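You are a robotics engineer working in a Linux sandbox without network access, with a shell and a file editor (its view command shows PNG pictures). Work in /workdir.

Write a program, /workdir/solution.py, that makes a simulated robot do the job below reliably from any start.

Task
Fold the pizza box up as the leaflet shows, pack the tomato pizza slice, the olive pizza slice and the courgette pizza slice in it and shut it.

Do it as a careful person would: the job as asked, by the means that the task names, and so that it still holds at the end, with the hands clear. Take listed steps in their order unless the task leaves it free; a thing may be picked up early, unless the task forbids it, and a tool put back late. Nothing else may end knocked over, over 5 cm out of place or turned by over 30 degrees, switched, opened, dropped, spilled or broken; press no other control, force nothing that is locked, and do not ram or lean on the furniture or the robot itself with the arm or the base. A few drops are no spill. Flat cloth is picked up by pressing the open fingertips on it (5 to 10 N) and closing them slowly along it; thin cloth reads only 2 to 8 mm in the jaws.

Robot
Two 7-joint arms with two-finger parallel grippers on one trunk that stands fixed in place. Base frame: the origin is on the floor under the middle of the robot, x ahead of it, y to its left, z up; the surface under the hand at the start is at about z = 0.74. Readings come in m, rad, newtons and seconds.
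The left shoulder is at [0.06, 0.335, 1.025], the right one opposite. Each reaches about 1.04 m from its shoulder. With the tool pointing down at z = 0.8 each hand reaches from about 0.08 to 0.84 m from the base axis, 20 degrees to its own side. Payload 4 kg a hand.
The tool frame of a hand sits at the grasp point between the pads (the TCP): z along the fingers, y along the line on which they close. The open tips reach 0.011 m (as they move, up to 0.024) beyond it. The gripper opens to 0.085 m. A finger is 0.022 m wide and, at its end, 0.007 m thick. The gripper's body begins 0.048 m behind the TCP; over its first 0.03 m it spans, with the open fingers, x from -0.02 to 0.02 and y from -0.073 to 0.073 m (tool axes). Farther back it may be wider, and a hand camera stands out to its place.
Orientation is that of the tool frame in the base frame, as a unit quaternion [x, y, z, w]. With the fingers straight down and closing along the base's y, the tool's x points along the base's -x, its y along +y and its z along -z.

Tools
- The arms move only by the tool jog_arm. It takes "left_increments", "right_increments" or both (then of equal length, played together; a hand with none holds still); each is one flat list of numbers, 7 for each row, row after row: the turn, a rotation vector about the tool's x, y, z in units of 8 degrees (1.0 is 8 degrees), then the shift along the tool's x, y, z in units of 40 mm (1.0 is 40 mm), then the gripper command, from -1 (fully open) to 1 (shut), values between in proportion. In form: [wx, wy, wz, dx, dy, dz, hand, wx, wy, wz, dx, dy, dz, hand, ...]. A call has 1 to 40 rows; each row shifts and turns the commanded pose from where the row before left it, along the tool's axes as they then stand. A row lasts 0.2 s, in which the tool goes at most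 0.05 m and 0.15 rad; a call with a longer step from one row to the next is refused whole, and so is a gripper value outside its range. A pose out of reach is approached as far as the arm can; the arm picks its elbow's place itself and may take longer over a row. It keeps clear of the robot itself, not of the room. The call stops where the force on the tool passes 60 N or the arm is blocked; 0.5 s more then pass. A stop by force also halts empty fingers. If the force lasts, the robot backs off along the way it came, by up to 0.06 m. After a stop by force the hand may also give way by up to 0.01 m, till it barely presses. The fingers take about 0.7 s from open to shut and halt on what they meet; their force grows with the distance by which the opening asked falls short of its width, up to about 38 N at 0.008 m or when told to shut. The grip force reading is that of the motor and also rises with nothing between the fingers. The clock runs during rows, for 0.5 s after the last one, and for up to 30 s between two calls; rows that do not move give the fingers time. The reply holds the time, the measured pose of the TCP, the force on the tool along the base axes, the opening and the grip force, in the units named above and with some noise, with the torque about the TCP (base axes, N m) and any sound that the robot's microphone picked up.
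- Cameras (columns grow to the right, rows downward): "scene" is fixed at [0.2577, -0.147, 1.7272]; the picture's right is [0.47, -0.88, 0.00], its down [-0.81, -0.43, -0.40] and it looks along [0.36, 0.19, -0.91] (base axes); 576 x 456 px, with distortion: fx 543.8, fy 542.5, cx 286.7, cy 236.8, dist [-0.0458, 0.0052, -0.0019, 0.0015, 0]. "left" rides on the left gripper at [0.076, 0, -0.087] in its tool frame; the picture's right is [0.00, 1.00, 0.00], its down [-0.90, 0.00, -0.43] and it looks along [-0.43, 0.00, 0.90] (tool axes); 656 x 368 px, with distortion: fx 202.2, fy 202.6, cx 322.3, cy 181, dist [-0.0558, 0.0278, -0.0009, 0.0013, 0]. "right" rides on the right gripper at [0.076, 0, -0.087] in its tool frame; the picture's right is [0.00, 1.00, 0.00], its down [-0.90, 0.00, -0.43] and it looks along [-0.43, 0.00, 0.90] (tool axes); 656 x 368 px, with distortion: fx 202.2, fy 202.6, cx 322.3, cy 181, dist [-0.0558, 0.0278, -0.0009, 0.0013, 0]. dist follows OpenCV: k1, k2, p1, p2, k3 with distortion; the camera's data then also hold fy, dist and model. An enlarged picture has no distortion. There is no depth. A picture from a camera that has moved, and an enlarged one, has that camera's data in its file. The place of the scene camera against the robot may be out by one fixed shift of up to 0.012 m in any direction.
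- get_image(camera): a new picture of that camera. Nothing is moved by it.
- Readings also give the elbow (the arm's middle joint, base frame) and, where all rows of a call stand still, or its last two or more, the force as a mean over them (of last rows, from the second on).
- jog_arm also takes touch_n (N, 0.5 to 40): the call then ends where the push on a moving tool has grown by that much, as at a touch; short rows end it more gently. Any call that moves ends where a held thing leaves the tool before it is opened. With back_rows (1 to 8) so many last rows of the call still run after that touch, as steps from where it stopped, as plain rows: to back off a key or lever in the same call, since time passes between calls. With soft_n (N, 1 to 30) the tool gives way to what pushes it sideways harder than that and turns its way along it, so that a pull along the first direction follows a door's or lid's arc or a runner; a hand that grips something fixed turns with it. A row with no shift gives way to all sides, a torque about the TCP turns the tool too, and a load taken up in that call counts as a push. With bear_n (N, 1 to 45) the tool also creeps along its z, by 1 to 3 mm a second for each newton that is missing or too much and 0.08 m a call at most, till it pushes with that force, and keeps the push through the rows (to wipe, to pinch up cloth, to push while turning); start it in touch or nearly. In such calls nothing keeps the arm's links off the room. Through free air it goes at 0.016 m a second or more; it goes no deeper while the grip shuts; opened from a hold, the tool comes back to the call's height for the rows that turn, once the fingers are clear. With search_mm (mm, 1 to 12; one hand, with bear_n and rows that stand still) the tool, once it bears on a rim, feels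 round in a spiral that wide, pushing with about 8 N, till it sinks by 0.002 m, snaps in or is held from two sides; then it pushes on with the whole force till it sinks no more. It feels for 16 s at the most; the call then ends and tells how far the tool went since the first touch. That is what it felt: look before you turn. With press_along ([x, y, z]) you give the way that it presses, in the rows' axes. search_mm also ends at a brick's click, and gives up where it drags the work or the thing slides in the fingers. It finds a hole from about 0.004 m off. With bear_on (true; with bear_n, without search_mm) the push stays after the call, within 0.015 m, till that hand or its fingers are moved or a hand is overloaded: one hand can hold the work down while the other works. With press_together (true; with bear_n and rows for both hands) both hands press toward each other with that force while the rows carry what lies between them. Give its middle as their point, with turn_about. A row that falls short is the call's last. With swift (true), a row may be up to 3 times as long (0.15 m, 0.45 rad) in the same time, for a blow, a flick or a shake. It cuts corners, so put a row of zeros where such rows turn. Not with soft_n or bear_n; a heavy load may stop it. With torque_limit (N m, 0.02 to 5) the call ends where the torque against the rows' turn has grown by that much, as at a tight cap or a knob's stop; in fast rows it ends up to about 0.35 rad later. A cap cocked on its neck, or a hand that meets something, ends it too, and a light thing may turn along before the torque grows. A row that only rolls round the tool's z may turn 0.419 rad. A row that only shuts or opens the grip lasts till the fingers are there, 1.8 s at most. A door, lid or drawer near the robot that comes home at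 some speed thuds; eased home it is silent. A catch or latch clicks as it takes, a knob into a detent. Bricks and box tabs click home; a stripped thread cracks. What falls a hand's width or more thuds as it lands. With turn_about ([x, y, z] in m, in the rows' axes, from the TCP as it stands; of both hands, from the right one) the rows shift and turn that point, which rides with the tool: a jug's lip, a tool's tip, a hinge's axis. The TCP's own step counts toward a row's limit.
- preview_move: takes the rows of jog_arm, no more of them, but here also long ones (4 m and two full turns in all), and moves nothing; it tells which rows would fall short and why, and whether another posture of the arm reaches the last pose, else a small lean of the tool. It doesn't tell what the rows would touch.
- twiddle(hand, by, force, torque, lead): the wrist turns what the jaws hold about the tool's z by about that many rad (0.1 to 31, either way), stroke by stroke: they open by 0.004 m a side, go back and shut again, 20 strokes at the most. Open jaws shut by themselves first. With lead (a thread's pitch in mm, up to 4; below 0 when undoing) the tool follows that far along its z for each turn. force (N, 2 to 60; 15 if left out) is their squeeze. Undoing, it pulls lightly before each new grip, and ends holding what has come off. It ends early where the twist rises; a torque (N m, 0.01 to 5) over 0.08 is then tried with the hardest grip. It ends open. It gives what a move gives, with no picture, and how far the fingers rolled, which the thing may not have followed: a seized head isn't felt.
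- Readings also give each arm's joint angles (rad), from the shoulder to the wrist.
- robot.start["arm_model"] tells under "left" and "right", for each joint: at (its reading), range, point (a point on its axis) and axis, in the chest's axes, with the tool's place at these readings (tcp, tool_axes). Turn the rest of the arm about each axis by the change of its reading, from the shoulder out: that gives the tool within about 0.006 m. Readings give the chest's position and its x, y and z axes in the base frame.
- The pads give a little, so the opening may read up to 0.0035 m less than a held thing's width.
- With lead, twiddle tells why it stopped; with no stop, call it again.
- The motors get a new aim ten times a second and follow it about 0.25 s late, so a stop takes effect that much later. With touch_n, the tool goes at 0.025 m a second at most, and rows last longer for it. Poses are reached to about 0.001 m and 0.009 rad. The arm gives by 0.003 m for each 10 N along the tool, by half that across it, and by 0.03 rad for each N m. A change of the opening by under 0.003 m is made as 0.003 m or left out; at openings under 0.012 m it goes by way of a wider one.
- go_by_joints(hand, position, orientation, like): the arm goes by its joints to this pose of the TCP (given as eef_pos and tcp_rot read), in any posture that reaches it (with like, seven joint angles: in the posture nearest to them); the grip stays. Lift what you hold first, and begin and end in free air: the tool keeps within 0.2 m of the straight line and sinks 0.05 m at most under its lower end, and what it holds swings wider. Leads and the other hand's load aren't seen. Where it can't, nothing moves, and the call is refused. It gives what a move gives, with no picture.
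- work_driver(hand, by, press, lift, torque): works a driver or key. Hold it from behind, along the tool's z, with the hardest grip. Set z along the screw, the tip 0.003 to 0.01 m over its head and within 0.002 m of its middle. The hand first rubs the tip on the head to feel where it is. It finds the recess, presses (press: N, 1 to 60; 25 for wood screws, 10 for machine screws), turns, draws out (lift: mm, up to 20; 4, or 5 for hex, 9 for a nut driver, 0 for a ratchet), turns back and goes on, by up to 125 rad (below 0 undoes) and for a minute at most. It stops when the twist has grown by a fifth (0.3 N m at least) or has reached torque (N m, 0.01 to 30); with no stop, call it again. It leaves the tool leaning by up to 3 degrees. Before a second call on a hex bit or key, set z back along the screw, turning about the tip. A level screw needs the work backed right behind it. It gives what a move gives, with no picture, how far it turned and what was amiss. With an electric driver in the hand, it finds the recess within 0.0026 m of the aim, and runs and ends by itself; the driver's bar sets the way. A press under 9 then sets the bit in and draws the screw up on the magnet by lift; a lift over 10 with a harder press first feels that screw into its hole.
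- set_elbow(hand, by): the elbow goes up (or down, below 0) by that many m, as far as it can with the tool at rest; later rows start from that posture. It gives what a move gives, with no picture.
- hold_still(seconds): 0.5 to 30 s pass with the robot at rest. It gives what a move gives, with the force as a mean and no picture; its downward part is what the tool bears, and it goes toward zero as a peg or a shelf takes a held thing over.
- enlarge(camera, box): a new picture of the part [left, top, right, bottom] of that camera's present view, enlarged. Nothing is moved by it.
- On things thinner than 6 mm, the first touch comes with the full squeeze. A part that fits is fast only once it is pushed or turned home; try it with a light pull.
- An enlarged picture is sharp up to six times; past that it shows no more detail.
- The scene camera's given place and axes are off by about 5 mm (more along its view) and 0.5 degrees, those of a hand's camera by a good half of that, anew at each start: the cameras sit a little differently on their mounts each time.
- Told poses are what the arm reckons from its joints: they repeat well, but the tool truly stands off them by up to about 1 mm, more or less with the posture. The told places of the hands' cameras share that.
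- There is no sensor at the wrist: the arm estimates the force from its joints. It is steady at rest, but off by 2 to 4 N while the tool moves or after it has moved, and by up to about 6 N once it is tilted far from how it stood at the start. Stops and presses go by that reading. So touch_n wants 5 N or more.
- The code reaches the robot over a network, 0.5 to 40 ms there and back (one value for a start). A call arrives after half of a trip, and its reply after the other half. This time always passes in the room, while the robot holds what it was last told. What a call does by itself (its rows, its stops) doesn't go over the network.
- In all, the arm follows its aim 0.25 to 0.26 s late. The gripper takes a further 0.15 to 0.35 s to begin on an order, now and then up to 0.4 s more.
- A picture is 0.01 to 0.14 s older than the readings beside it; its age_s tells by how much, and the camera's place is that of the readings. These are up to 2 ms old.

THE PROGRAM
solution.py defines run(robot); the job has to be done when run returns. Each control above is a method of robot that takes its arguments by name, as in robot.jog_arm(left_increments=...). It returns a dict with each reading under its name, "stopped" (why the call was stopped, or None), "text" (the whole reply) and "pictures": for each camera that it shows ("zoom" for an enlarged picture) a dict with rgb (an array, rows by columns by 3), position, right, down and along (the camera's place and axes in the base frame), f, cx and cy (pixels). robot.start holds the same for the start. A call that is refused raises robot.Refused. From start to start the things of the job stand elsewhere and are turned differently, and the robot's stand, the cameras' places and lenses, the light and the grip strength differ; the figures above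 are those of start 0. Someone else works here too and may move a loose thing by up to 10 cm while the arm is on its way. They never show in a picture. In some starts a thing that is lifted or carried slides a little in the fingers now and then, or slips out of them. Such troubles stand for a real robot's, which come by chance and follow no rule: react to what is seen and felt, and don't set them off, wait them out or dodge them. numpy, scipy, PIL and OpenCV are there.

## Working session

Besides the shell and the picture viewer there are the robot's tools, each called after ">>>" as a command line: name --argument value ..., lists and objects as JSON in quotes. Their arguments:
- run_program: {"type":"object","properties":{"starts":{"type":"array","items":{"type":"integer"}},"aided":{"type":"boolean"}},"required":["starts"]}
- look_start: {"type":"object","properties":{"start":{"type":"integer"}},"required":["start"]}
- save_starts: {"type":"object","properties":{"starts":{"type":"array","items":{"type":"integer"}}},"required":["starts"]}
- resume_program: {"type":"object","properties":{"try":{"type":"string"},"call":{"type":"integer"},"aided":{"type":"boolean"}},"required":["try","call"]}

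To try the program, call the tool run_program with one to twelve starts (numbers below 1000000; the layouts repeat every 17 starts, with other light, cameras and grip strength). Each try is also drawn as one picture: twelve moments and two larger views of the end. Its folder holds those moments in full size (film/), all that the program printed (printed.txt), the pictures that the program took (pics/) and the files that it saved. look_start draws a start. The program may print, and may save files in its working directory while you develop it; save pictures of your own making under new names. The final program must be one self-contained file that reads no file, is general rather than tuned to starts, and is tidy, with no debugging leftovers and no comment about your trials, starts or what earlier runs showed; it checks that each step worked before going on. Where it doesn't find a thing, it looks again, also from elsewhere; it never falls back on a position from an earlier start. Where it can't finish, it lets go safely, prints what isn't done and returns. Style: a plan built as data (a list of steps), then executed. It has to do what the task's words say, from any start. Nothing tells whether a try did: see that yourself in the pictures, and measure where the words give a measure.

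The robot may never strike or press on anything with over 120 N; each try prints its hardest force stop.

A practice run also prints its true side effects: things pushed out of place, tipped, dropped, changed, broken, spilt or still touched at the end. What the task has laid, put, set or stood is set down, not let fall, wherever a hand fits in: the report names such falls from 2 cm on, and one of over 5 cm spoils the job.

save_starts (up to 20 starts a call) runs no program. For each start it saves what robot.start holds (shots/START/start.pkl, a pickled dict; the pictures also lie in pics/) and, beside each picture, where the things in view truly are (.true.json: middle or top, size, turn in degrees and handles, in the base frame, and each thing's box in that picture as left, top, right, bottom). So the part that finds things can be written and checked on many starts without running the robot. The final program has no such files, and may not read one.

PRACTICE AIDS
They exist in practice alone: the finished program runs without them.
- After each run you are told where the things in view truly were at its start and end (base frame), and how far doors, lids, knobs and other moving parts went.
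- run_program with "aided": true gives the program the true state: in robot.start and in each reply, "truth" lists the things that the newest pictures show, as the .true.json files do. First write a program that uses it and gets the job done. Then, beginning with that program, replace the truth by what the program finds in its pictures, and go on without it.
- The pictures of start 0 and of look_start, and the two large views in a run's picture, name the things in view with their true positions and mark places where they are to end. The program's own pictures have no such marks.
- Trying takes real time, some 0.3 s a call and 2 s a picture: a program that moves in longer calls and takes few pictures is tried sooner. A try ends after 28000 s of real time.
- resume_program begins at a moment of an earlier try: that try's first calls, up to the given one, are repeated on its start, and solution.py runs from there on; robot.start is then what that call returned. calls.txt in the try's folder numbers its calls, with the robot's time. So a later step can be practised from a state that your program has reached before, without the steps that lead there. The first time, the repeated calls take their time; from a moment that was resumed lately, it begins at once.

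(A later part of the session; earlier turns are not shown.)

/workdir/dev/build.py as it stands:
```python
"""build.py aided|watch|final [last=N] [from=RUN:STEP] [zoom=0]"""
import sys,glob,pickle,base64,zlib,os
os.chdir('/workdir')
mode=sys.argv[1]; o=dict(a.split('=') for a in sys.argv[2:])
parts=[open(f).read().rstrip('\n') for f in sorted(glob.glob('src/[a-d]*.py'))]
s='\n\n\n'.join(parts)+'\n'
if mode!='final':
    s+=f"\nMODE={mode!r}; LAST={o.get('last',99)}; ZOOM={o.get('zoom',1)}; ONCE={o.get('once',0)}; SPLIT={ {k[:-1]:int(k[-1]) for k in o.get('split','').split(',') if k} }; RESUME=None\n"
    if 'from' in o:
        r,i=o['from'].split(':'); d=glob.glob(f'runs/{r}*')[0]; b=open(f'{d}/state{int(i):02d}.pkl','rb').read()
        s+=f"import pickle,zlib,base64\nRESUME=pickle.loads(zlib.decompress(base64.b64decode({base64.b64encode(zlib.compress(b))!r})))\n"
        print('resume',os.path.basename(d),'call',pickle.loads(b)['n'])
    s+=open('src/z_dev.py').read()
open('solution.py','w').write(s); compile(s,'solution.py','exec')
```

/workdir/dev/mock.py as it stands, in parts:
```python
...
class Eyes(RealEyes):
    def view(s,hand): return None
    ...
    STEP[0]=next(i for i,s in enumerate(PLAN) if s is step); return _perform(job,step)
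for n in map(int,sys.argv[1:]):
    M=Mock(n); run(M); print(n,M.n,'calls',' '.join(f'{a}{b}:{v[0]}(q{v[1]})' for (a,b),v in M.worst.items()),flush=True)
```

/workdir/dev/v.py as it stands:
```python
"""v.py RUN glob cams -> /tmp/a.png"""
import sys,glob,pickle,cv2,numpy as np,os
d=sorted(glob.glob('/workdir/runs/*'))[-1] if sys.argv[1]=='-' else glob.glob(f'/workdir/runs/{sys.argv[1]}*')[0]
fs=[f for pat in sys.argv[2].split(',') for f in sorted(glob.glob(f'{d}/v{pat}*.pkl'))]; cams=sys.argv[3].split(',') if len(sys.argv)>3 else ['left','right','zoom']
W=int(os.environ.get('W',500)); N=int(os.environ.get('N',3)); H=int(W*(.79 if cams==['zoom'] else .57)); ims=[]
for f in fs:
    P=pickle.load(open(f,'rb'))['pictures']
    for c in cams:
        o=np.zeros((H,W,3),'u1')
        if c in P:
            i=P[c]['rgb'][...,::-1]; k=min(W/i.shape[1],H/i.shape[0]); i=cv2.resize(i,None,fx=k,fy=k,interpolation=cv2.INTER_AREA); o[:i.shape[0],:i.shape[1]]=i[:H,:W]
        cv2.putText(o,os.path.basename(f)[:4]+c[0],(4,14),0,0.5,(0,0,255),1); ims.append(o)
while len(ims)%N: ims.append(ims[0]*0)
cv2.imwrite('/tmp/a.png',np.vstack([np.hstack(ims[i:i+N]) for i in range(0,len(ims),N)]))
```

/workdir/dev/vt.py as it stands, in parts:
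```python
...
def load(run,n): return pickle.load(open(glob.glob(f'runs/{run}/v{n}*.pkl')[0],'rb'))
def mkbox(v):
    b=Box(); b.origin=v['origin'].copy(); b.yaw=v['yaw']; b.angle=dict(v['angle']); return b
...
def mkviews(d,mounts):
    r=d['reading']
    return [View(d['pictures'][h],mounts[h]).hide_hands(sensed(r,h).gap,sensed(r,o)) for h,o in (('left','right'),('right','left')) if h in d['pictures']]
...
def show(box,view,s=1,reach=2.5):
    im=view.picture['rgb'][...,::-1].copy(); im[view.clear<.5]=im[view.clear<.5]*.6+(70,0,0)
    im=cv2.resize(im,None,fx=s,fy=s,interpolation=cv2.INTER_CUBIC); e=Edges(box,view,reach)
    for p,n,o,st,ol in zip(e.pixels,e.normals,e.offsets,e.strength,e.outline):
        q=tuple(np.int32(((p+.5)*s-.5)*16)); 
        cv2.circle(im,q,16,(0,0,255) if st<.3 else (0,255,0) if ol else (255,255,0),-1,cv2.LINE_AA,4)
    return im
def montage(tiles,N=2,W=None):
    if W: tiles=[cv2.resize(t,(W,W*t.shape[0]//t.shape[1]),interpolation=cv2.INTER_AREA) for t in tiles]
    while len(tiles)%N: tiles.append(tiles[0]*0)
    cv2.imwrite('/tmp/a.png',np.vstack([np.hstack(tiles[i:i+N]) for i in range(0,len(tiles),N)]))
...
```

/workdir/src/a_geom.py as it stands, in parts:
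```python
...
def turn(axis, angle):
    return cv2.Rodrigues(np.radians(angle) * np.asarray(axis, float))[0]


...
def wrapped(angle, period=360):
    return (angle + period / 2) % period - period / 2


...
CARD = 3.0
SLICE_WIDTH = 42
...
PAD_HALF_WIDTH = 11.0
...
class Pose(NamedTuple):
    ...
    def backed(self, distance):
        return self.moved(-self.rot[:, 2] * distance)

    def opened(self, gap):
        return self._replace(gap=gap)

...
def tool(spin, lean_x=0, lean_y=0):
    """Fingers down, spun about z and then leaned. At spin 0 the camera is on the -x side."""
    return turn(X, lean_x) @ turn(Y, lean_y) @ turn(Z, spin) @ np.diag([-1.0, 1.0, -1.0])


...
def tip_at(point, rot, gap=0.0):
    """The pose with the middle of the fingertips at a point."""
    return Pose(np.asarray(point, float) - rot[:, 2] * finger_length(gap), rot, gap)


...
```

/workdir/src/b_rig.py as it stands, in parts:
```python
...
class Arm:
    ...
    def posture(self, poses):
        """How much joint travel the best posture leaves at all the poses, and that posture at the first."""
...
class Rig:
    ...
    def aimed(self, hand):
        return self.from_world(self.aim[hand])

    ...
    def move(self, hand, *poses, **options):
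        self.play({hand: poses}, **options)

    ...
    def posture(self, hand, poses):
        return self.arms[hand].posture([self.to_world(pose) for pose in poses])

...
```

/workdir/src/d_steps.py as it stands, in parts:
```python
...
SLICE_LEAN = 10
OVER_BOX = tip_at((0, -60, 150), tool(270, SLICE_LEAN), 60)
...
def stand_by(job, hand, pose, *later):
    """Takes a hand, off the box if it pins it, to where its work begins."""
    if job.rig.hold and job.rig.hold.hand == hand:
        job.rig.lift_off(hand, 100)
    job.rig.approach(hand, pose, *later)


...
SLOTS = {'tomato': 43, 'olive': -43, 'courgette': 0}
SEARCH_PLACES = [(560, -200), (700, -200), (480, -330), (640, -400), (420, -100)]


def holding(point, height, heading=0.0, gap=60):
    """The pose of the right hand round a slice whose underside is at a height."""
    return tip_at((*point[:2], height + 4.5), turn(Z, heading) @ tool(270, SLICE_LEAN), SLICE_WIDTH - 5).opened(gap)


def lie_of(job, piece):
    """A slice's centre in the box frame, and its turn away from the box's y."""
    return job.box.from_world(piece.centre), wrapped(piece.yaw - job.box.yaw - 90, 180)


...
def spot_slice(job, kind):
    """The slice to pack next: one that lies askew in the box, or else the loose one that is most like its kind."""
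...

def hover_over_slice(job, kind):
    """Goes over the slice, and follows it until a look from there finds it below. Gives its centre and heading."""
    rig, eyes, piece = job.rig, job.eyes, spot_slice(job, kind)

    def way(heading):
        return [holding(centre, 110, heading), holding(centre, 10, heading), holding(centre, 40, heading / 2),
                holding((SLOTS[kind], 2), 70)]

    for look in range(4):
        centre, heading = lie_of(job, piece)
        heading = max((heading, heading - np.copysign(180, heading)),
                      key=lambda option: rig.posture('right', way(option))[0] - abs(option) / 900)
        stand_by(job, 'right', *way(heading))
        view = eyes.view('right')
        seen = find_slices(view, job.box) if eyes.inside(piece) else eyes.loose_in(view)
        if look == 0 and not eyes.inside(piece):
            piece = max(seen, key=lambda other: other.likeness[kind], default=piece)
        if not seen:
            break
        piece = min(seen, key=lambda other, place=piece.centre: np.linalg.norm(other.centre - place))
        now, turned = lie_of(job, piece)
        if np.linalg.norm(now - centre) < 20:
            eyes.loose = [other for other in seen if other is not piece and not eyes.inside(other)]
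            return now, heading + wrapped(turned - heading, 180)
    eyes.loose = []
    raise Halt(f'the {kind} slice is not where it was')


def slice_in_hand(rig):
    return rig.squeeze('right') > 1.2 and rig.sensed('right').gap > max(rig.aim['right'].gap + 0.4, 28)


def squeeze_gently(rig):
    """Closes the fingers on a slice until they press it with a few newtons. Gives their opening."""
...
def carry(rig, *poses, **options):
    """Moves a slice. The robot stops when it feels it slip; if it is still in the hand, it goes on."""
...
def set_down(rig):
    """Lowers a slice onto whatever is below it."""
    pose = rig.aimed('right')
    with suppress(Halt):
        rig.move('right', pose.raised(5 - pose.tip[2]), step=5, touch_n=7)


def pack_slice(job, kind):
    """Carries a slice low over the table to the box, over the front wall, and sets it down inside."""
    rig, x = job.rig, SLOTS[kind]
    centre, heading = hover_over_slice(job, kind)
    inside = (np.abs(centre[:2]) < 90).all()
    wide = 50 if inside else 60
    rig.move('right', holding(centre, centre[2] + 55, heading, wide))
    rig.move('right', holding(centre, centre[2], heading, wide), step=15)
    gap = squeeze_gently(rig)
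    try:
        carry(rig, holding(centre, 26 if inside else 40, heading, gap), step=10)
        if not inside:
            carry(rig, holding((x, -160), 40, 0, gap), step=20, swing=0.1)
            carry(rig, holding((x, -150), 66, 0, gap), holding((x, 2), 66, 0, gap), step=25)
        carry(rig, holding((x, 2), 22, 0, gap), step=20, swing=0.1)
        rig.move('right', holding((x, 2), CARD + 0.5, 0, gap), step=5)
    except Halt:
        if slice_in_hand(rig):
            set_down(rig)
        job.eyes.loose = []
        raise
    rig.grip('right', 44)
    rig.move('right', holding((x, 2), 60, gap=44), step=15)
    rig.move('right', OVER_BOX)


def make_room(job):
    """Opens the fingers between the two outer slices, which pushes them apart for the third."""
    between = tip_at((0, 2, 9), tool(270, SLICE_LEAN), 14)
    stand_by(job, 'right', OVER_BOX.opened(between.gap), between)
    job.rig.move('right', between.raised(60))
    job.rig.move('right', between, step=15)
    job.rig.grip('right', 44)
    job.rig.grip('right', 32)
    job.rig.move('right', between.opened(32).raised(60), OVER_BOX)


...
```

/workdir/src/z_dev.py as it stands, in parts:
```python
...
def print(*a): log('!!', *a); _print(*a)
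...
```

```bash
cd /workdir && python3 - <<'E'
p='src/d_steps.py'; s=open(p).read()
a=s.index("def holding(");b=s.index("def lie_of")
s=s[:a]+'''GRIP_LEANS = [(SLICE_LEAN, 0), (20, 0), (30, 0), (20, 10), (20, -10)]  # more lean gives more reach


class Grip(NamedTuple):
    """How the right hand stands round a slice: the slice's turn away from the box's y, and the hand's leans."""
    heading: float
    leans: tuple

    def at(self, point, height, gap=60):
        """The hand's pose with the slice's underside at a height."""
        rot = turn(Z, self.heading) @ tool(270, *self.leans)
        clearance = 2.6 + np.abs(rot[2, :2]) @ (PAD_HALF_WIDTH, SLICE_WIDTH / 2)
        return tip_at((*point[:2], height + clearance), rot, SLICE_WIDTH - 5).opened(gap)

    def turned(self, heading):
        return self._replace(heading=heading)


'''+s[b:]
s=s.replace("SEARCH_PLACES = [(560, -200), (700, -200), (480, -330), (640, -400), (420, -100)]\n\n\nGRIP","SEARCH_PLACES = [(560, -200), (700, -200), (480, -330), (640, -400), (420, -100)]\nGRIP")
a=s.index("def hover_over_slice");b=s.index("        view = eyes.view('right')")
s=s[:a]+'''def hover_over_slice(job, kind):
    """Goes over the slice, and follows it until a look from there finds it below. Gives its centre and the grip."""
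    rig, eyes, piece = job.rig, job.eyes, spot_slice(job, kind)

    def way(grip):
        return [grip.at(centre, 110), grip.at(centre, 10), grip.turned(grip.heading / 2).at(centre * 0.9, 40),
                grip.turned(0).at((SLOTS[kind], 2), 70)]

    def ease(grip):
        return min(rig.posture('right', way(grip))[0], 0.3) - abs(grip.heading) / 900 - GRIP_LEANS.index(grip.leans) / 12

    for look in range(4):
        centre, heading = lie_of(job, piece)
        grip = max((Grip(option, leans) for option in (heading, heading - np.copysign(180, heading))
                    for leans in GRIP_LEANS), key=ease)
        stand_by(job, 'right', *way(grip))
'''+s[b:]
s=s.replace("return now, heading + wrapped(turned - heading, 180)","return now, grip.turned(grip.heading + wrapped(turned - heading, 180))")
a=s.index("def pack_slice");b=s.index("def make_room")
s=s[:a]+'''def pack_slice(job, kind):
    """Carries a slice low over the table to the box, over the front wall, and sets it down inside."""
    rig, x = job.rig, SLOTS[kind]
    centre, grip = hover_over_slice(job, kind)
    square, inside = grip.turned(0), (np.abs(centre[:2]) < 90).all()
    wide = 50 if inside else 60
    rig.move('right', grip.at(centre, centre[2] + 55, wide))
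    rig.move('right', grip.at(centre, centre[2], wide), step=15)
    gap = squeeze_gently(rig)
    try:
        carry(rig, grip.at(centre, 26 if inside else 40, gap), step=10)
        if not inside:
            carry(rig, square.at((x, -160), 40, gap), step=20, swing=0.1)
            carry(rig, square.at((x, -150), 66, gap), square.at((x, 2), 66, gap), step=25)
        carry(rig, square.at((x, 2), 22, gap), step=20, swing=0.1)
        rig.move('right', square.at((x, 2), CARD + 0.5, gap), step=5)
    except Halt:
        if slice_in_hand(rig):
            set_down(rig)
        job.eyes.loose = []
        raise
    rig.grip('right', 44)
    rig.move('right', rig.aimed('right').backed(60), step=15)
    rig.move('right', OVER_BOX)


'''+s[b:]
open(p,'w').write(s)
E
sed -i "s/^    M=Mock(n); run(M)/    M=Mock(n); run(M)/" dev/mock.py
cat >> dev/mock.py <<'E'
E
python3 - <<'E'
p='/workdir/dev/mock.py'; s=open(p).read()
s=s.replace("for n in map(int,sys.argv[1:]):","""_hov=hover_over_slice
def hover_over_slice(job,kind):
    t=time.time(); c,g=_hov(job,kind); print(f'   {g.heading:.0f} {g.leans} {time.time()-t:.1f}s',end=''); return c,g
for n in map(int,sys.argv[1:]):""")
open(p,'w').write(s)
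E
time python3 dev/mock.py 0 1 2 3 4 5 6 7 8 9 10 11 12 13 14 15 16 2>&1 | tail -40
```

```text
   82 (10, 0) 0.3s   76 (10, 0) 0.3s   76 (10, 0) 0.3s0 236 calls 
   -23 (10, 0) 0.3s   -29 (10, 0) 0.3s   -30 (20, 0) 0.3s1 236 calls 
   39 (10, 0) 0.3s   33 (10, 0) 0.2s   32 (10, 0) 0.2s2 230 calls 
   54 (10, 0) 0.2s   48 (10, 0) 0.2s   48 (10, 0) 0.2s3 230 calls 
   40 (10, 0) 0.2s   34 (10, 0) 0.2s   33 (10, 0) 0.2s4 236 calls 
   -80 (10, 0) 0.3s   -86 (10, 0) 0.2s   -87 (10, 0) 0.2s5 236 calls 
   -28 (10, 0) 0.3s   -34 (10, 0) 0.2s   -35 (10, 0) 0.2s6 236 calls 
   -32 (10, 0) 0.2s   -38 (10, 0) 0.2s   -39 (10, 0) 0.2s7 230 calls 
   -41 (10, 0) 0.3s   -47 (10, 0) 0.2s   -47 (10, 0) 0.2s8 236 calls 
   61 (10, 0) 0.2s   55 (10, 0) 0.2s   55 (10, 0) 0.2s9 236 calls 
   7 (10, 0) 0.3s   1 (10, 0) 0.2s   0 (10, 0) 0.2s10 230 calls 
   -65 (10, 0) 0.2s   -71 (10, 0) 0.2s   -71 (10, 0) 0.2s11 236 calls 
   -90 (10, 0) 0.2s   84 (10, 0) 0.3s   84 (10, 0) 0.2s12 236 calls 
   48 (10, 0) 0.2s   42 (10, 0) 0.2s   42 (10, 0) 0.2s13 230 calls 
   -4 (10, 0) 0.2s   -10 (10, 0) 0.2s   -10 (10, 0) 0.3s14 236 calls 
   -90 (10, 0) 0.3s   84 (10, 0) 0.3s   84 (10, 0) 0.2s15 236 calls 
   -86 (10, 0) 0.3s   88 (10, 0) 0.3s   -93 (10, 0) 0.3s16 236 calls 
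real	0m45.581s
user	0m45.532s
sys	0m0.160s
```

```bash
cd /workdir && python3 dev/build.py watch
```

```text
(no output)
```

>>> run_program --starts '[1]' --aided true

```text
start 1: the program ran to its end; ended at 681 s after 341 calls; force stops 0; side effects: pizza courgette broken; pizza courgette was dropped, not set down; courgette pizza slice was let fall 11 cm into its place; picture: runs/058_start1/film.png
truly, at the start (base frame, m): pizza box middle [0.643, 0.27, 0.741], turned 4.0 degrees; tomato pizza slice middle [0.681, -0.099, 0.762], turned -112.0 degrees; pizza box inside top [0.643, 0.272, 0.743], turned 4.0 degrees; olive pizza slice middle [0.751, -0.133, 0.762], turned -118.0 degrees; courgette pizza slice middle [0.821, -0.166, 0.762], turned -119.0 degrees; pizza box left side middle [0.527, 0.262, 0.741], turned to 0.0 degrees (shut 90.0, open 0.0); pizza box left back ear middle [0.519, 0.368, 0.741], turned to 0.0 degrees (shut 90.0, open 0.0); pizza box back wall middle [0.636, 0.377, 0.741], turned to -0.0 degrees (shut 90.0, open 0.0); pizza box left front ear middle [0.535, 0.155, 0.741], turned to -0.0 degrees (shut 90.0, open 0.0); pizza box left lid wing middle [0.522, 0.474, 0.741], turned to 0.0 degrees (shut 90.0, open 0.0); pizza box front wall middle [0.651, 0.163, 0.741], turned to -0.0 degrees (shut 90.0, open 0.0); pizza box lid middle [0.628, 0.479, 0.741], turned to 0.0 degrees (shut 90.0, open 0.0); pizza box wall top middle [0.653, 0.134, 0.741], turned to -0.0 degrees (shut 90.0, open 0.0); pizza box right side middle [0.76, 0.279, 0.741], turned to 0.0 degrees (shut 90.0, open 0.0); pizza box right back ear middle [0.752, 0.385, 0.741], turned to 0.0 degrees (shut 90.0, open 0.0); pizza box inner wall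 middle [0.655, 0.106, 0.741], turned to -0.0 degrees (shut 90.0, open 0.0)
truly, at the end (base frame, m): pizza box middle [0.563, 0.171, 0.741], turned 0.0 degrees; tomato pizza slice middle [0.601, 0.167, 0.764], turned -81.0 degrees; pizza box inside top [0.563, 0.172, 0.743], turned 0.0 degrees; olive pizza slice middle [0.505, 0.17, 0.753], turned -97.0 degrees; courgette pizza slice middle [0.559, 0.149, 0.753], turned -90.0 degrees; pizza box wall top middle [0.562, 0.092, 0.792], turned to 93.0 degrees (shut 90.0, open 0.0); pizza box lid flap middle [0.564, 0.366, 0.924], turned to 53.8 degrees (shut 90.0, open 0.0); pizza box inner wall middle [0.562, 0.096, 0.767], turned to 86.2 degrees (shut 90.0, open 0.0); pizza box front wall middle [0.562, 0.089, 0.767], turned to 89.5 degrees (shut 90.0, open 0.0); pizza box right front ear middle [0.624, 0.092, 0.766], turned to 89.6 degrees (shut 90.0, open 0.0); pizza box left side middle [0.472, 0.171, 0.767], turned to 90.7 degrees (shut 90.0, open 0.0); pizza box right side middle [0.654, 0.17, 0.767], turned to 91.0 degrees (shut 90.0, open 0.0); pizza box lid middle [0.564, 0.331, 0.84], turned to 14.2 degrees (shut 90.0, open 0.0); pizza box left back ear middle [0.501, 0.249, 0.767], turned to 89.7 degrees (shut 90.0, open 0.0); pizza box right back ear middle [0.626, 0.25, 0.766], turned to 87.9 degrees (shut 90.0, open 0.0); pizza box left lid wing middle [0.478, 0.317, 0.854], turned to 93.9 degrees (shut 90.0, open 0.0)
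truly, parts that move: pizza box left side turns from 90 (shut) to 0 (open) degrees: 0 at the start, 0 to 158.4 on the way, 90.7 at the end; pizza box left back ear turns from 90 (shut) to 0 (open) degrees: 0 at the start, -70.5 to 172 on the way, 89.7 at the end; pizza box back wall turns from 90 (shut) to 0 (open) degrees: -0 at the start, -0.2 to 90.5 on the way, 42.8 at the end; pizza box left front ear turns from 90 (shut) to 0 (open) degrees: -0 at the start, -70.6 to 167.8 on the way, 89.6 at the end; pizza box left lid wing turns from 90 (shut) to 0 (open) degrees: 0 at the start, 0 to 158.6 on the way, 93.9 at the end; pizza box front wall turns from 90 (shut) to 0 (open) degrees: -0 at the start, -0 to 90.7 on the way, 89.5 at the end; pizza box lid turns from 90 (shut) to 0 (open) degrees: 0 at the start, 0 to 36.9 on the way, 14.2 at the end; pizza box wall top turns from 90 (shut) to 0 (open) degrees: -0 at the start, -0 to 95 on the way, 93 at the end
pack the courgette slice: the slice has slipped out of the fingers
pack the courgette slice: the fingers find no slice
pack the courgette slice: the fingers find no slice
Not done: pack the courgette slice; shut the lid
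```

```bash
cd /workdir; grep -E "LOOK|CALIB|BLANK|==|!!|SLICES" runs/058_start1/log.txt | cut -c1-200 | sed -n '1,/== 18/p'; echo; sed -n '/== 18/,$p' runs/058_start1/log.txt | cut -c1-220
```

```text
== 0 find the blank (call 0)
BLANK 652,276,740 6.0 ERR +9.2,+5.0,+1.9 
SLICES 
SLICES tom@15,-367,12,-27[tom -4,1,0,-0] cou@50,-415,12,59[oli 21,-22,0,-89]
SLICES 
CALIB 643,270,740 4.0 ERR -0.3,-0.2,+0.0  edge 448.0 best (array([552., 172., 740.]), 1, np.float64(505.72756291458825)) loose 2 {'left': [1.1, 1.5, 1.9, -1.1, -0.1, 0.7], 'right': [1.4, -0.1, -2.3, 0
13 LOOK  0.1s 269:0.90 moved -0.3,-0.2,-0.0 ERR -0.6,-0.4,+0.0 
== 1 slide the blank within easy reach (call 13)
19 LOOK  0.1s 261:0.90 moved 0.5,-0.2,0.1 ERR -0.1,-0.6,+0.1 
25 LOOK  0.1s 277:0.70 moved 16.0,13.4,0.2 ERR -1.3,-0.3,+0.2 
29 LOOK  0.1s 260:0.71 moved 0.1,0.1,0.0 ERR -1.2,-0.2,+0.2 
35 LOOK  0.1s 273:0.68 moved 3.1,2.6,-0.1 ERR -1.0,-0.3,-0.1 
== 2 fold the near side up (call 35)
39 LOOK  0.2s 409:0.64 moved 0.0,0.3,-0.0 ERR -0.6,-0.5,-0.1 
43 LOOK  0.2s 326:0.63 moved 0.2,-0.2,0.0 ERR -0.4,-0.7,-0.1 
57 LOOK  4.2s 501:0.67 moved 1.6,1.3,-0.3 ns=93.3(108:0.67) nfe=-37.9(25:0.38) nbe=-38.3(58:0.39) ERR -0.0,+0.2,-0.0 
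== 3 fold the far side up (call 57)
72 LOOK  0.5s 636:0.74 moved -1.1,0.4,0.5 fs=93.7(115:0.94) ffe=-37.0(31:0.80) fbe=-36.3(34:0.86) ERR -0.2,+0.4,-0.2 
== 4 fold the far back ear in (call 72)
80 LOOK  0.5s 617:0.67 moved -3.4,-3.1,1.7 fbe=87.0(44:0.86) ERR -0.1,-0.4,-0.2 
== 5 fold the near back ear in (call 80)
88 LOOK  0.5s 626:0.74 moved 7.3,-3.0,-2.8 nbe=89.2(45:0.75) ERR -0.7,-0.0,-0.3 
== 6 fold the near front ear in (call 88)
94 LOOK  0.2s 613:0.67 moved 0.1,0.0,0.2 ERR -0.4,+0.0,-0.0 
98 LOOK  0.2s 529:0.67 moved -0.1,0.3,-0.1 ERR -0.5,+0.4,-0.1 
105 LOOK  0.4s 528:0.77 moved 0.3,-0.1,-0.1 nfe=86.0(38:0.90) ERR -0.2,+0.3,-0.2 
== 7 fold the far front ear in (call 105)
113 LOOK  0.4s 543:0.77 moved -0.3,0.0,-0.0 ffe=86.3(41:0.82) ERR -0.5,+0.5,-0.2 
== 8 set the near side upright (call 113)
120 LOOK  0.4s 546:0.81 moved 0.1,0.1,0.0 ns=91.0(112:0.84) ERR -0.5,+0.6,-0.2 
== 9 set the far side upright (call 120)
127 LOOK  0.4s 548:0.78 moved 0.0,-0.1,-0.1 fs=92.3(111:0.86) ERR -0.4,+0.5,-0.3 
== 10 crease the inner wall (call 127)
135 LOOK  0.4s 390:0.72 moved 0.7,0.5,-0.1 iw=32.8(64:0.72) ERR +0.2,+1.2,-0.1 
== 11 fold the front wall up, roll the inner wall over and lock it (call 135)
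162 LOOK  0.5s 942:0.74 moved -1.4,0.0,-0.3 fw=89.5(122:0.88) wt=93.5(90:0.81) iw=86.0(53:0.70) ERR -0.6,+0.0,-0.2 nfe-4 ffe-3
== 12 slide the lid within easy reach (call 162)
== 13 fold the near wing up (call 162)
166 LOOK  0.1s 263:0.78 moved 0.7,-0.6,0.2 ERR +0.0,-0.5,+0.0 nfe-4 ffe-3
170 LOOK  0.1s 260:0.77 moved 0.5,0.4,0.1 ERR +0.5,-0.1,+0.2 nfe-4 ffe-3
183 LOOK  0.4s 309:0.89 moved -0.0,0.2,-0.5 nw=95.2(75:0.83) ERR -1.2,-0.4,-0.1 nfe-4 ffe-3
== 14 fold the far wing up (call 183)
189 LOOK  0.1s 343:0.85 moved 0.8,-0.2,0.3 ERR +0.2,+0.2,+0.3 nfe-4 ffe-3
193 LOOK  0.1s 306:0.83 moved 0.2,0.0,-0.0 ERR -0.3,-0.1,-0.0 nfe-4 ffe-3
206 LOOK  0.4s 372:0.85 moved 0.0,0.2,0.0 fag=93.9(94:0.92) ERR -0.2,-0.1,-0.0 nfe-4 ffe-3
== 15 fold the flap up (call 206)
218 LOOK  0.4s 324:0.76 moved -0.3,0.2,-0.1 flp=51.8(124:0.77) ERR -0.6,+0.2,-0.1 nfe-4 ffe-3
== 16 lift the lid off the table (call 218)
224 LOOK  0.1s 676:0.78 moved -2.0,0.6,-0.4 ERR -2.3,+1.0,-0.4 nfe-4 ffe-3
228 LOOK  0.1s 520:0.81 moved 0.5,0.8,0.1 ERR -1.8,+1.5,-0.2 nfe-4 ffe-3
233 LOOK  0.9s 805:0.70 moved 0.8,-0.3,-0.2 l=13.2(46:0.41) ERR -1.0,+1.3,-0.4 nfe-4 ffe-3
== 17 fold the back wall up (call 233)
246 LOOK  4.7s 684:0.69 moved 0.4,-1.6,0.4 bw=41.9(22:0.56) l=17.7(38:0.92) ERR -0.1,+0.4,+0.1 bw-2 l+3 flp-2 nfe-4 ffe-3
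== 18 pack the tomato slice (call 246)

== 18 pack the tomato slice (call 246)
247 554s hover_ove:1423 go_b R | 
SLICES tom@123,-263,12,-22[tom -5,-2,0,-0] oli@267,-332,12,-28[cou -4,2,0,0] oli@196,-297,12,-28[oli -7,0,0,-0]
249 556s pack_slic:1480 R | 
250 558s pack_slic:1481 R | 
251 559s squeeze_g:1447 R | 
252 560s squeeze_g:1447 R e0,-0,1 F-0,2,4 o36.0/3.1 | tom=680,-99,762,-113,0
253 561s squeeze_g:1449 hold | 
254 563s carry:1459 R o36.0/3.3 | tom=680,-98,789,-113,0
255 565s carry:1459 R o36.0/2.5 | tom=602,6,790,-91,0
256 566s carry:1459 R o36.0/3.1 | tom=603,16,816,-91,0
257 568s carry:1459 R o36.0/3.3 | tom=605,167,815,-91,0
258 569s carry:1459 R o36.0/3.0 | tom=605,167,772,-91,0
259 571s pack_slic:1489 R e1,1,2 F0,1,6 o36.0/3.5 | tom=605,168,755,-91,0
260 572s pack_slic:1495 R e1,1,1 F-1,1,6 | @=565,171,-1 tom=606,168,753,-91,0
261 574s pack_slic:1496 R | tom=605,167,753,-91,0
262 575s pack_slic:1497 R | l=14
264 LOOK  0.2s 704:0.67 moved 4.9,1.0,0.6 ERR +0.3,+1.4,+0.8 l+3 flp-2 nfe-4 ffe-3
SLICES tom@39,2,3,-2[tom -8,-1,0,-0]
== 19 pack the olive slice (call 264)
265 578s hover_ove:1423 go_b R | @=565,171,0
SLICES oli@186,-299,12,-29[oli -6,-2,0,-0] cou@259,-333,12,-29[cou -7,1,0,0]
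267 581s pack_slic:1480 R | @=565,171,-1
268 582s pack_slic:1481 R e-0,-0,0 F1,0,5 | 
269 584s squeeze_g:1447 R e-0,-0,0 F1,0,5 | 
270 585s squeeze_g:1447 R e-0,-1,1 F1,0,5 o36.0/3.5 | oli=750,-132,762,-118,0
271 586s squeeze_g:1449 hold | 
272 587s carry:1459 R o36.0/2.9 | oli=750,-132,790,-118,0
273 591s carry:1459 R e-1,0,0 F2,2,3 o36.0/3.4 | oli=523,7,790,-90,0
274 592s carry:1459 R o36.0/2.7 | oli=523,17,815,-90,0
275 594s carry:1459 R o36.0/3.0 | oli=523,169,815,-90,0
276 595s carry:1459 R o36.0/2.8 | oli=524,169,771,-90,0
277 597s pack_slic:1489 R e-0,1,1 F2,2,5 o36.0/3.2 | oli=523,169,754,-90,0
278 598s pack_slic:1495 R e-0,0,1 F1,2,6 | bw=43 @=563,171,-0 tom=603,167,753,-91,0 oli=522,169,753,-90,0
279 599s pack_slic:1496 R | 
280 601s pack_slic:1497 R | 
282 LOOK  0.2s 699:0.65 moved -2.1,0.3,0.2 ERR +0.8,+1.9,+0.6 l+3 flp-2 nfe-4 ffe-3
SLICES oli@-44,3,3,-0[oli -7,-3,0,0] tom@39,1,3,-2[tom -7,-1,0,-0]
== 20 make room for the third slice (call 282)
283 603s make_room:1503 go_b R | 
284 604s make_room:1503 R | 
285 606s make_room:1504 R | 
286 607s make_room:1505 R e2,1,5 F-2,2,10 | tom=603,167,751,-91,1
287 610s make_room:1506 R e2,1,7 F1,1,2 | tom=617,168,753,-90,0 oli=511,169,753,-91,0
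288 611s make_room:1507 R e2,1,7 F1,2,1 | tom=614,168,752,-90,0
289 613s make_room:1508 R | tom=614,168,753,-90,0
291 LOOK  1.8s 700:0.60 moved 0.2,0.1,0.1 ERR +1.0,+2.0,+0.8 l+3 flp-2 nfe-4 ffe-3
SLICES oli@-56,4,3,-2[oli -7,-3,0,-0] tom@51,2,3,-0[tom -7,1,0,0]
== 21 pack the courgette slice (call 291)
292 618s hover_ove:1423 go_b R | @=563,171,0
SLICES cou@258,-334,12,-29[cou -7,-1,0,0]
294 620s pack_slic:1480 R | 
295 621s pack_slic:1481 R | 
296 623s squeeze_g:1447 R | 
297 625s squeeze_g:1447 R o38.0/0.6 | cou=822,-166,762,-119,0
298 626s squeeze_g:1449 hold | cou=821,-165,762,-119,0
299 627s squeeze_g:1447 R o31.2/5.0 | cou=822,-165,762,-119,0
300 628s squeeze_g:1449 hold | 
301 630s carry:1459 R o31.2/5.2 | cou=821,-165,789,-119,0
!! pack the courgette slice: the slice has slipped out of the fingers
302 631s run:1669 R | cou=821,-165,762,-119,0
303 632s run:1669 R | 
304 634s run:1669 go_b L | 
305 636s run:1669 go_b R | @=563,171,-0
306 638s run:1669 R | 
308 LOOK  2.0s 754:0.59 moved -0.2,-0.3,-0.1 ERR +0.9,+1.8,+0.6 l+3 flp-2 nfe-4 ffe-3
SLICES oli@-55,4,3,-2[oli -7,-3,0,-0] tom@51,2,3,-0[tom -7,1,0,0]
309 642s spot_slic:1401 go_b R | @=563,171,0
SLICES oli@263,-335,12,-29[cou -7,4,0,0]
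311 646s hover_ove:1423 go_b R | 
SLICES cou@257,-332,12,-29[cou -7,-2,0,0]
313 647s pack_slic:1480 R e0,0,0 F1,0,4 | 
314 648s pack_slic:1481 R | 
315 650s squeeze_g:1447 R | 
316 651s squeeze_g:1447 R o35.2/1.7 | cou=820,-164,762,-119,0
317 652s squeeze_g:1449 hold | 
318 654s squeeze_g:1447 R o33.2/1.3 | 
319 655s squeeze_g:1449 hold | 
!! pack the courgette slice: the fingers find no slice
320 657s run:1669 R o32.8/1.1 | cou=794,-210,854,-119,0
321 658s run:1669 go_b L | 
322 660s run:1669 go_b R o32.8/1.2 | @=563,171,-0 cou=555,100,891,-90,20
323 661s run:1669 R | cou=560,143,777,-90,31
325 LOOK  1.9s 754:0.57 moved 0.0,0.1,-0.0 ERR +0.9,+1.9,+0.6 l+3 flp-2 nfe-4 ffe-3
SLICES oli@-55,3,3,-2[oli -7,-2,0,-0] tom@51,2,3,-0[tom -7,0,0,0] oli@-5,-25,3,-0[cou -5,-1,-24,0]
326 666s hover_ove:1423 go_b R | 
SLICES oli@-55,3,3,-0[oli -6,-2,0,1] oli@-6,-38,3,-0[cou 9,-2,-24,0] tom@50,2,3,-0[tom -7,-0,0,0]
328 667s pack_slic:1480 R e0,0,-0 F2,1,4 | 
329 669s pack_slic:1481 R e3,0,7 F1,-4,24 o50.0/1.3 | tom=614,168,752,-90,0 oli=508,170,752,-94,0
330 670s squeeze_g:1447 R e2,1,7 F0,0,6 o47.2/0.8 | oli=508,170,752,-95,0
331 671s squeeze_g:1447 R | tom=598,167,765,-87,77 oli=507,170,753,-95,0 cou=559,149,754,-90,1
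332 672s squeeze_g:1449 hold | tom=597,167,764,-84,90 cou=559,149,753,-90,0
333 674s squeeze_g:1447 R o32.0/1.3 | 
334 675s squeeze_g:1449 hold | 
!! pack the courgette slice: the fingers find no slice
335 676s run:1669 R | tom=601,167,764,-81,90 oli=505,170,753,-97,0
336 678s run:1669 R | 
337 679s run:1669 go_b L | 
338 680s run:1669 go_b R | 
339 681s run:1669 R | 
341 LOOK  1.9s 756:0.58 moved 0.3,-0.2,0.1 ERR +1.2,+1.7,+0.7 l+3 flp-2 nfe-4 ffe-3
SLICES oli@-61,5,3,-8[oli -7,-3,0,-0] oli@-60,5,3,-8[oli -7,-2,0,-0]
!! Not done: pack the courgette slice; shut the lid
cpu 41
```

View /workdir/runs/058_start1/film.png

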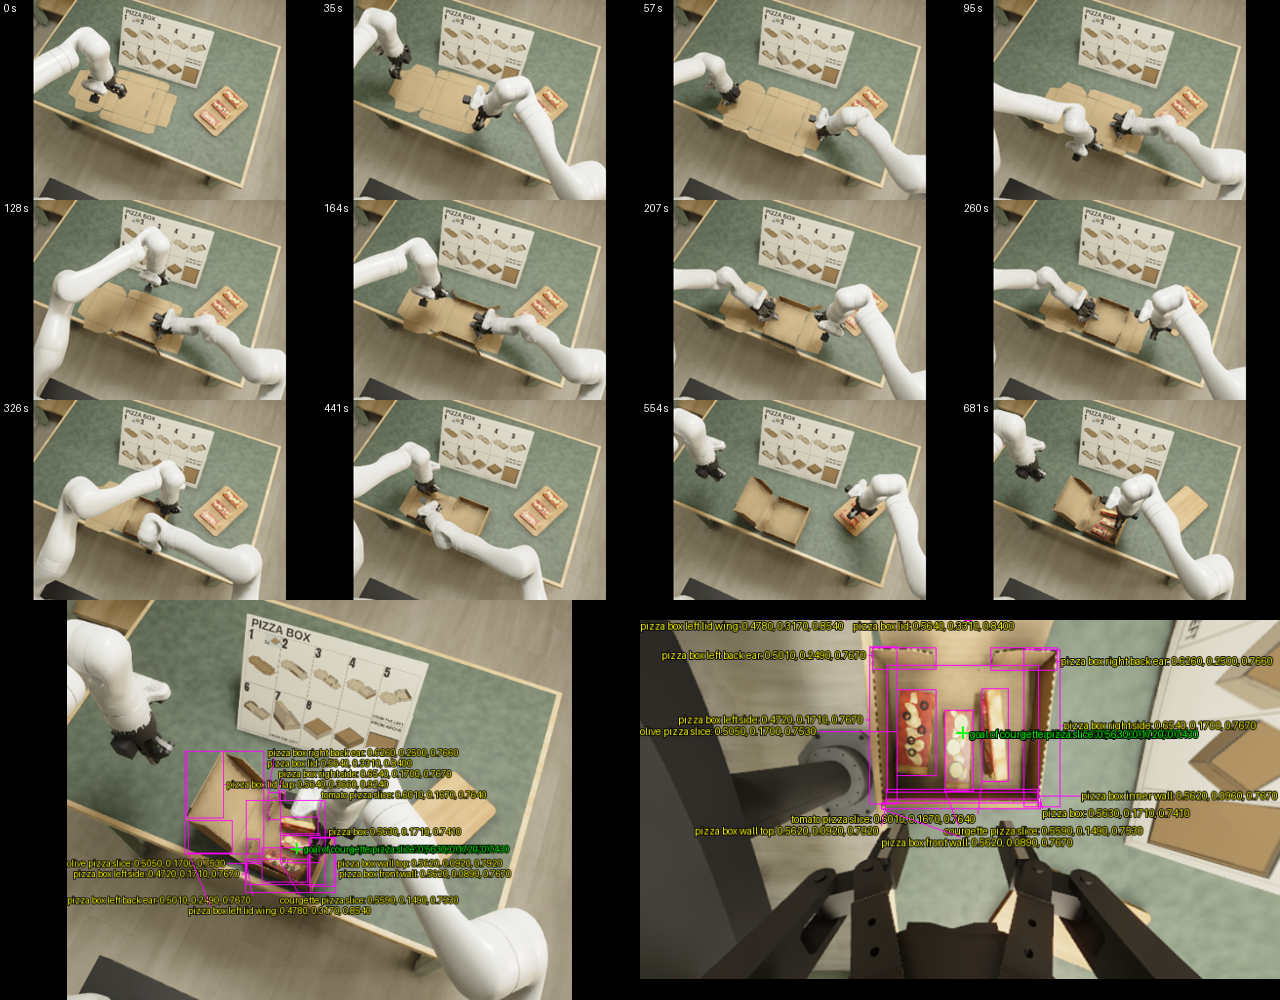

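```bash
cd /workdir && cat > dev/dd.py <<'E'
import pickle,sys,glob,numpy as np
f=open(glob.glob(f'/workdir/runs/{sys.argv[1]}*/data.pkl')[0],'rb'); D=[]
try:
    while 1: D.append(pickle.load(f))
except EOFError: pass
E
cat > /tmp/k.py <<'E'
exec(open('/workdir/dev/dd.py').read())
for n,w,r,aim,now in D:
    if w and w[0][:5] in ('squee','carry') or n in (302,303,320,322,323): print(n,w[:1],f"{r['clock']:.1f} ask {aim['right'][2]:.0f} open {r['right_opening']*1000:.1f} f {r['right_finger_force']} z {r['right_eef_pos'][2]*1000:.1f}",r['stopped'] or '',r.get('heard') or '')
E
python3 /tmp/k.py 058 | sed -n '1,5p;19,60p'; ls runs/057_start2/*held* runs/057_start9/*held*; W=520 N=3 python3 dev/v.py 057_start2 '*held' right
```

```text
251 ['squeeze_g:1447'] 558.9 ask 47 open 46.8 f 0.1 z 779.5  
252 ['squeeze_g:1447'] 560.2 ask 35 open 36.0 f 3.1 z 780.2  
253 ['squeeze_g:1449'] 561.2 ask 35 open 36.0 f 3.7 z 780.2  
254 ['carry:1459'] 562.6 ask 35 open 36.0 f 3.3 z 807.4  
255 ['carry:1459'] 564.7 ask 35 open 36.0 f 2.5 z 807.8  
298 ['squeeze_g:1449'] 625.8 ask 35 open 35.6 f 1.3 z 780.2  
299 ['squeeze_g:1447'] 627.1 ask 32 open 31.2 f 5.0 z 780.7  
300 ['squeeze_g:1449'] 628.1 ask 32 open 31.2 f 5.3 z 780.7  
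301 ['carry:1459'] 629.5 ask 32 open 31.2 f 5.2 z 808.0  
302 ['run:1669'] 630.9 ask 45 open 44.8 f 0.1 z 808.1  
303 ['run:1669'] 632.4 ask 45 open 44.8 f 0.0 z 871.3  
315 ['squeeze_g:1447'] 649.9 ask 47 open 46.8 f 0.1 z 779.9  
316 ['squeeze_g:1447'] 651.2 ask 35 open 35.2 f 1.7 z 780.1  
317 ['squeeze_g:1449'] 652.2 ask 35 open 35.2 f 0.6 z 780.1  
318 ['squeeze_g:1447'] 653.8 ask 32 open 33.2 f 1.3 z 779.0 stopped in row 2 (right hand): the held thing left the tool; the commanded pose is now the measured one 
319 ['squeeze_g:1449'] 654.8 ask 32 open 32.8 f 0.7 z 779.0  
320 ['run:1669'] 656.8 ask 32 open 32.8 f 1.1 z 871.4  
322 ['run:1669'] 660.0 ask 32 open 32.8 f 1.2 z 909.1  
323 ['run:1669'] 661.4 ask 60 open 60.8 f 0.1 z 909.2  
330 ['squeeze_g:1447'] 669.5 ask 47 open 47.2 f 0.8 z 777.5  
331 ['squeeze_g:1447'] 671.3 ask 35 open 34.0 f 0.4 z 770.9 stopped in row 2 (right hand): the held thing left the tool; the commanded pose is now the measured one 
332 ['squeeze_g:1449'] 672.3 ask 35 open 34.4 f 1.0 z 770.9  
333 ['squeeze_g:1447'] 674.0 ask 32 open 32.0 f 1.3 z 770.7 stopped in row 2 (right hand): the held thing left the tool; the commanded pose is now the measured one 
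334 ['squeeze_g:1449'] 675.0 ask 32 open 32.0 f 1.2 z 770.7  
runs/057_start2/v280_held.pkl
runs/057_start2/v306_held.pkl
runs/057_start2/v341_held.pkl
runs/057_start2/v381_held.pkl
runs/057_start9/v291_held.pkl
runs/057_start9/v317_held.pkl
runs/057_start9/v353_held.pkl
```

View /tmp/a.png

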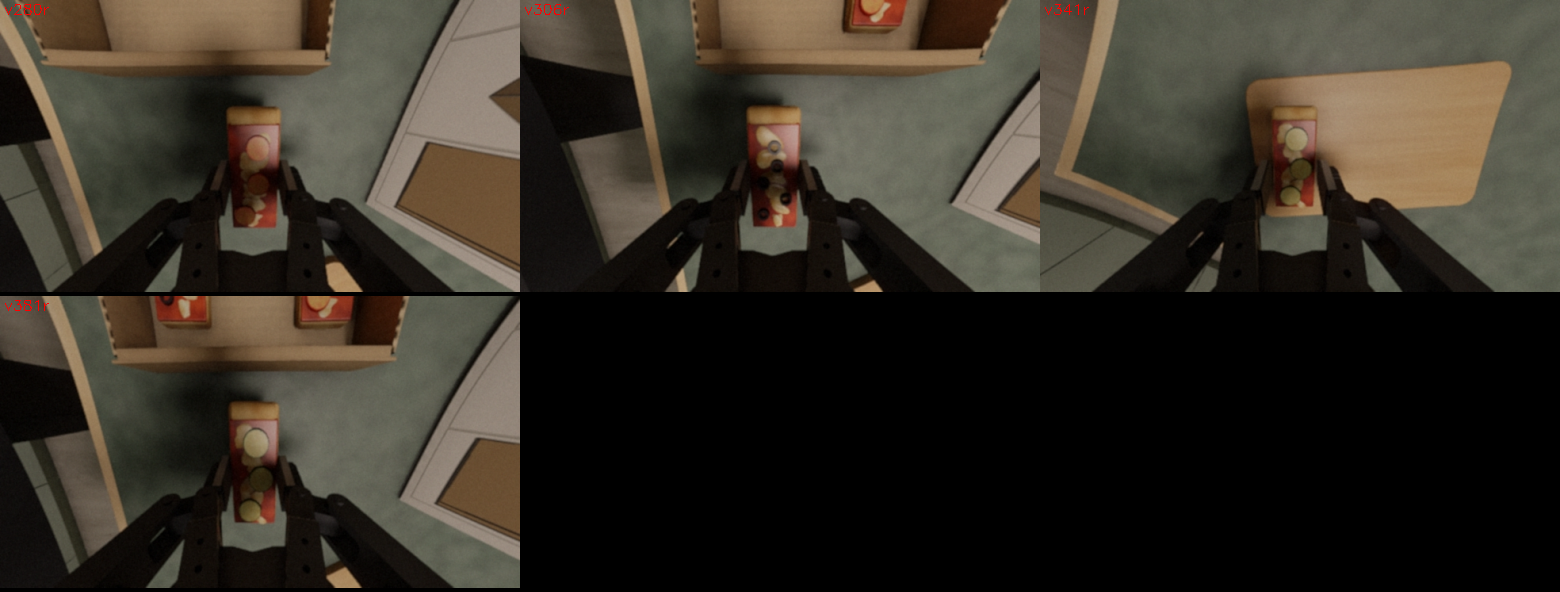

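```bash
cd /workdir && cat > /tmp/k.py <<'E'
exec(open('/workdir/dev/vt.py').read())
tiles=[]
for n in ('043','233','291'):
    d=load('058_start1',n); vs=mkviews(d,d['mounts']); b=mkbox(d['after'])
    tiles+=[show(b,v,1.15) for v in vs]
montage(tiles,2)
E
python3 /tmp/k.py
```

```text
(no output)
```

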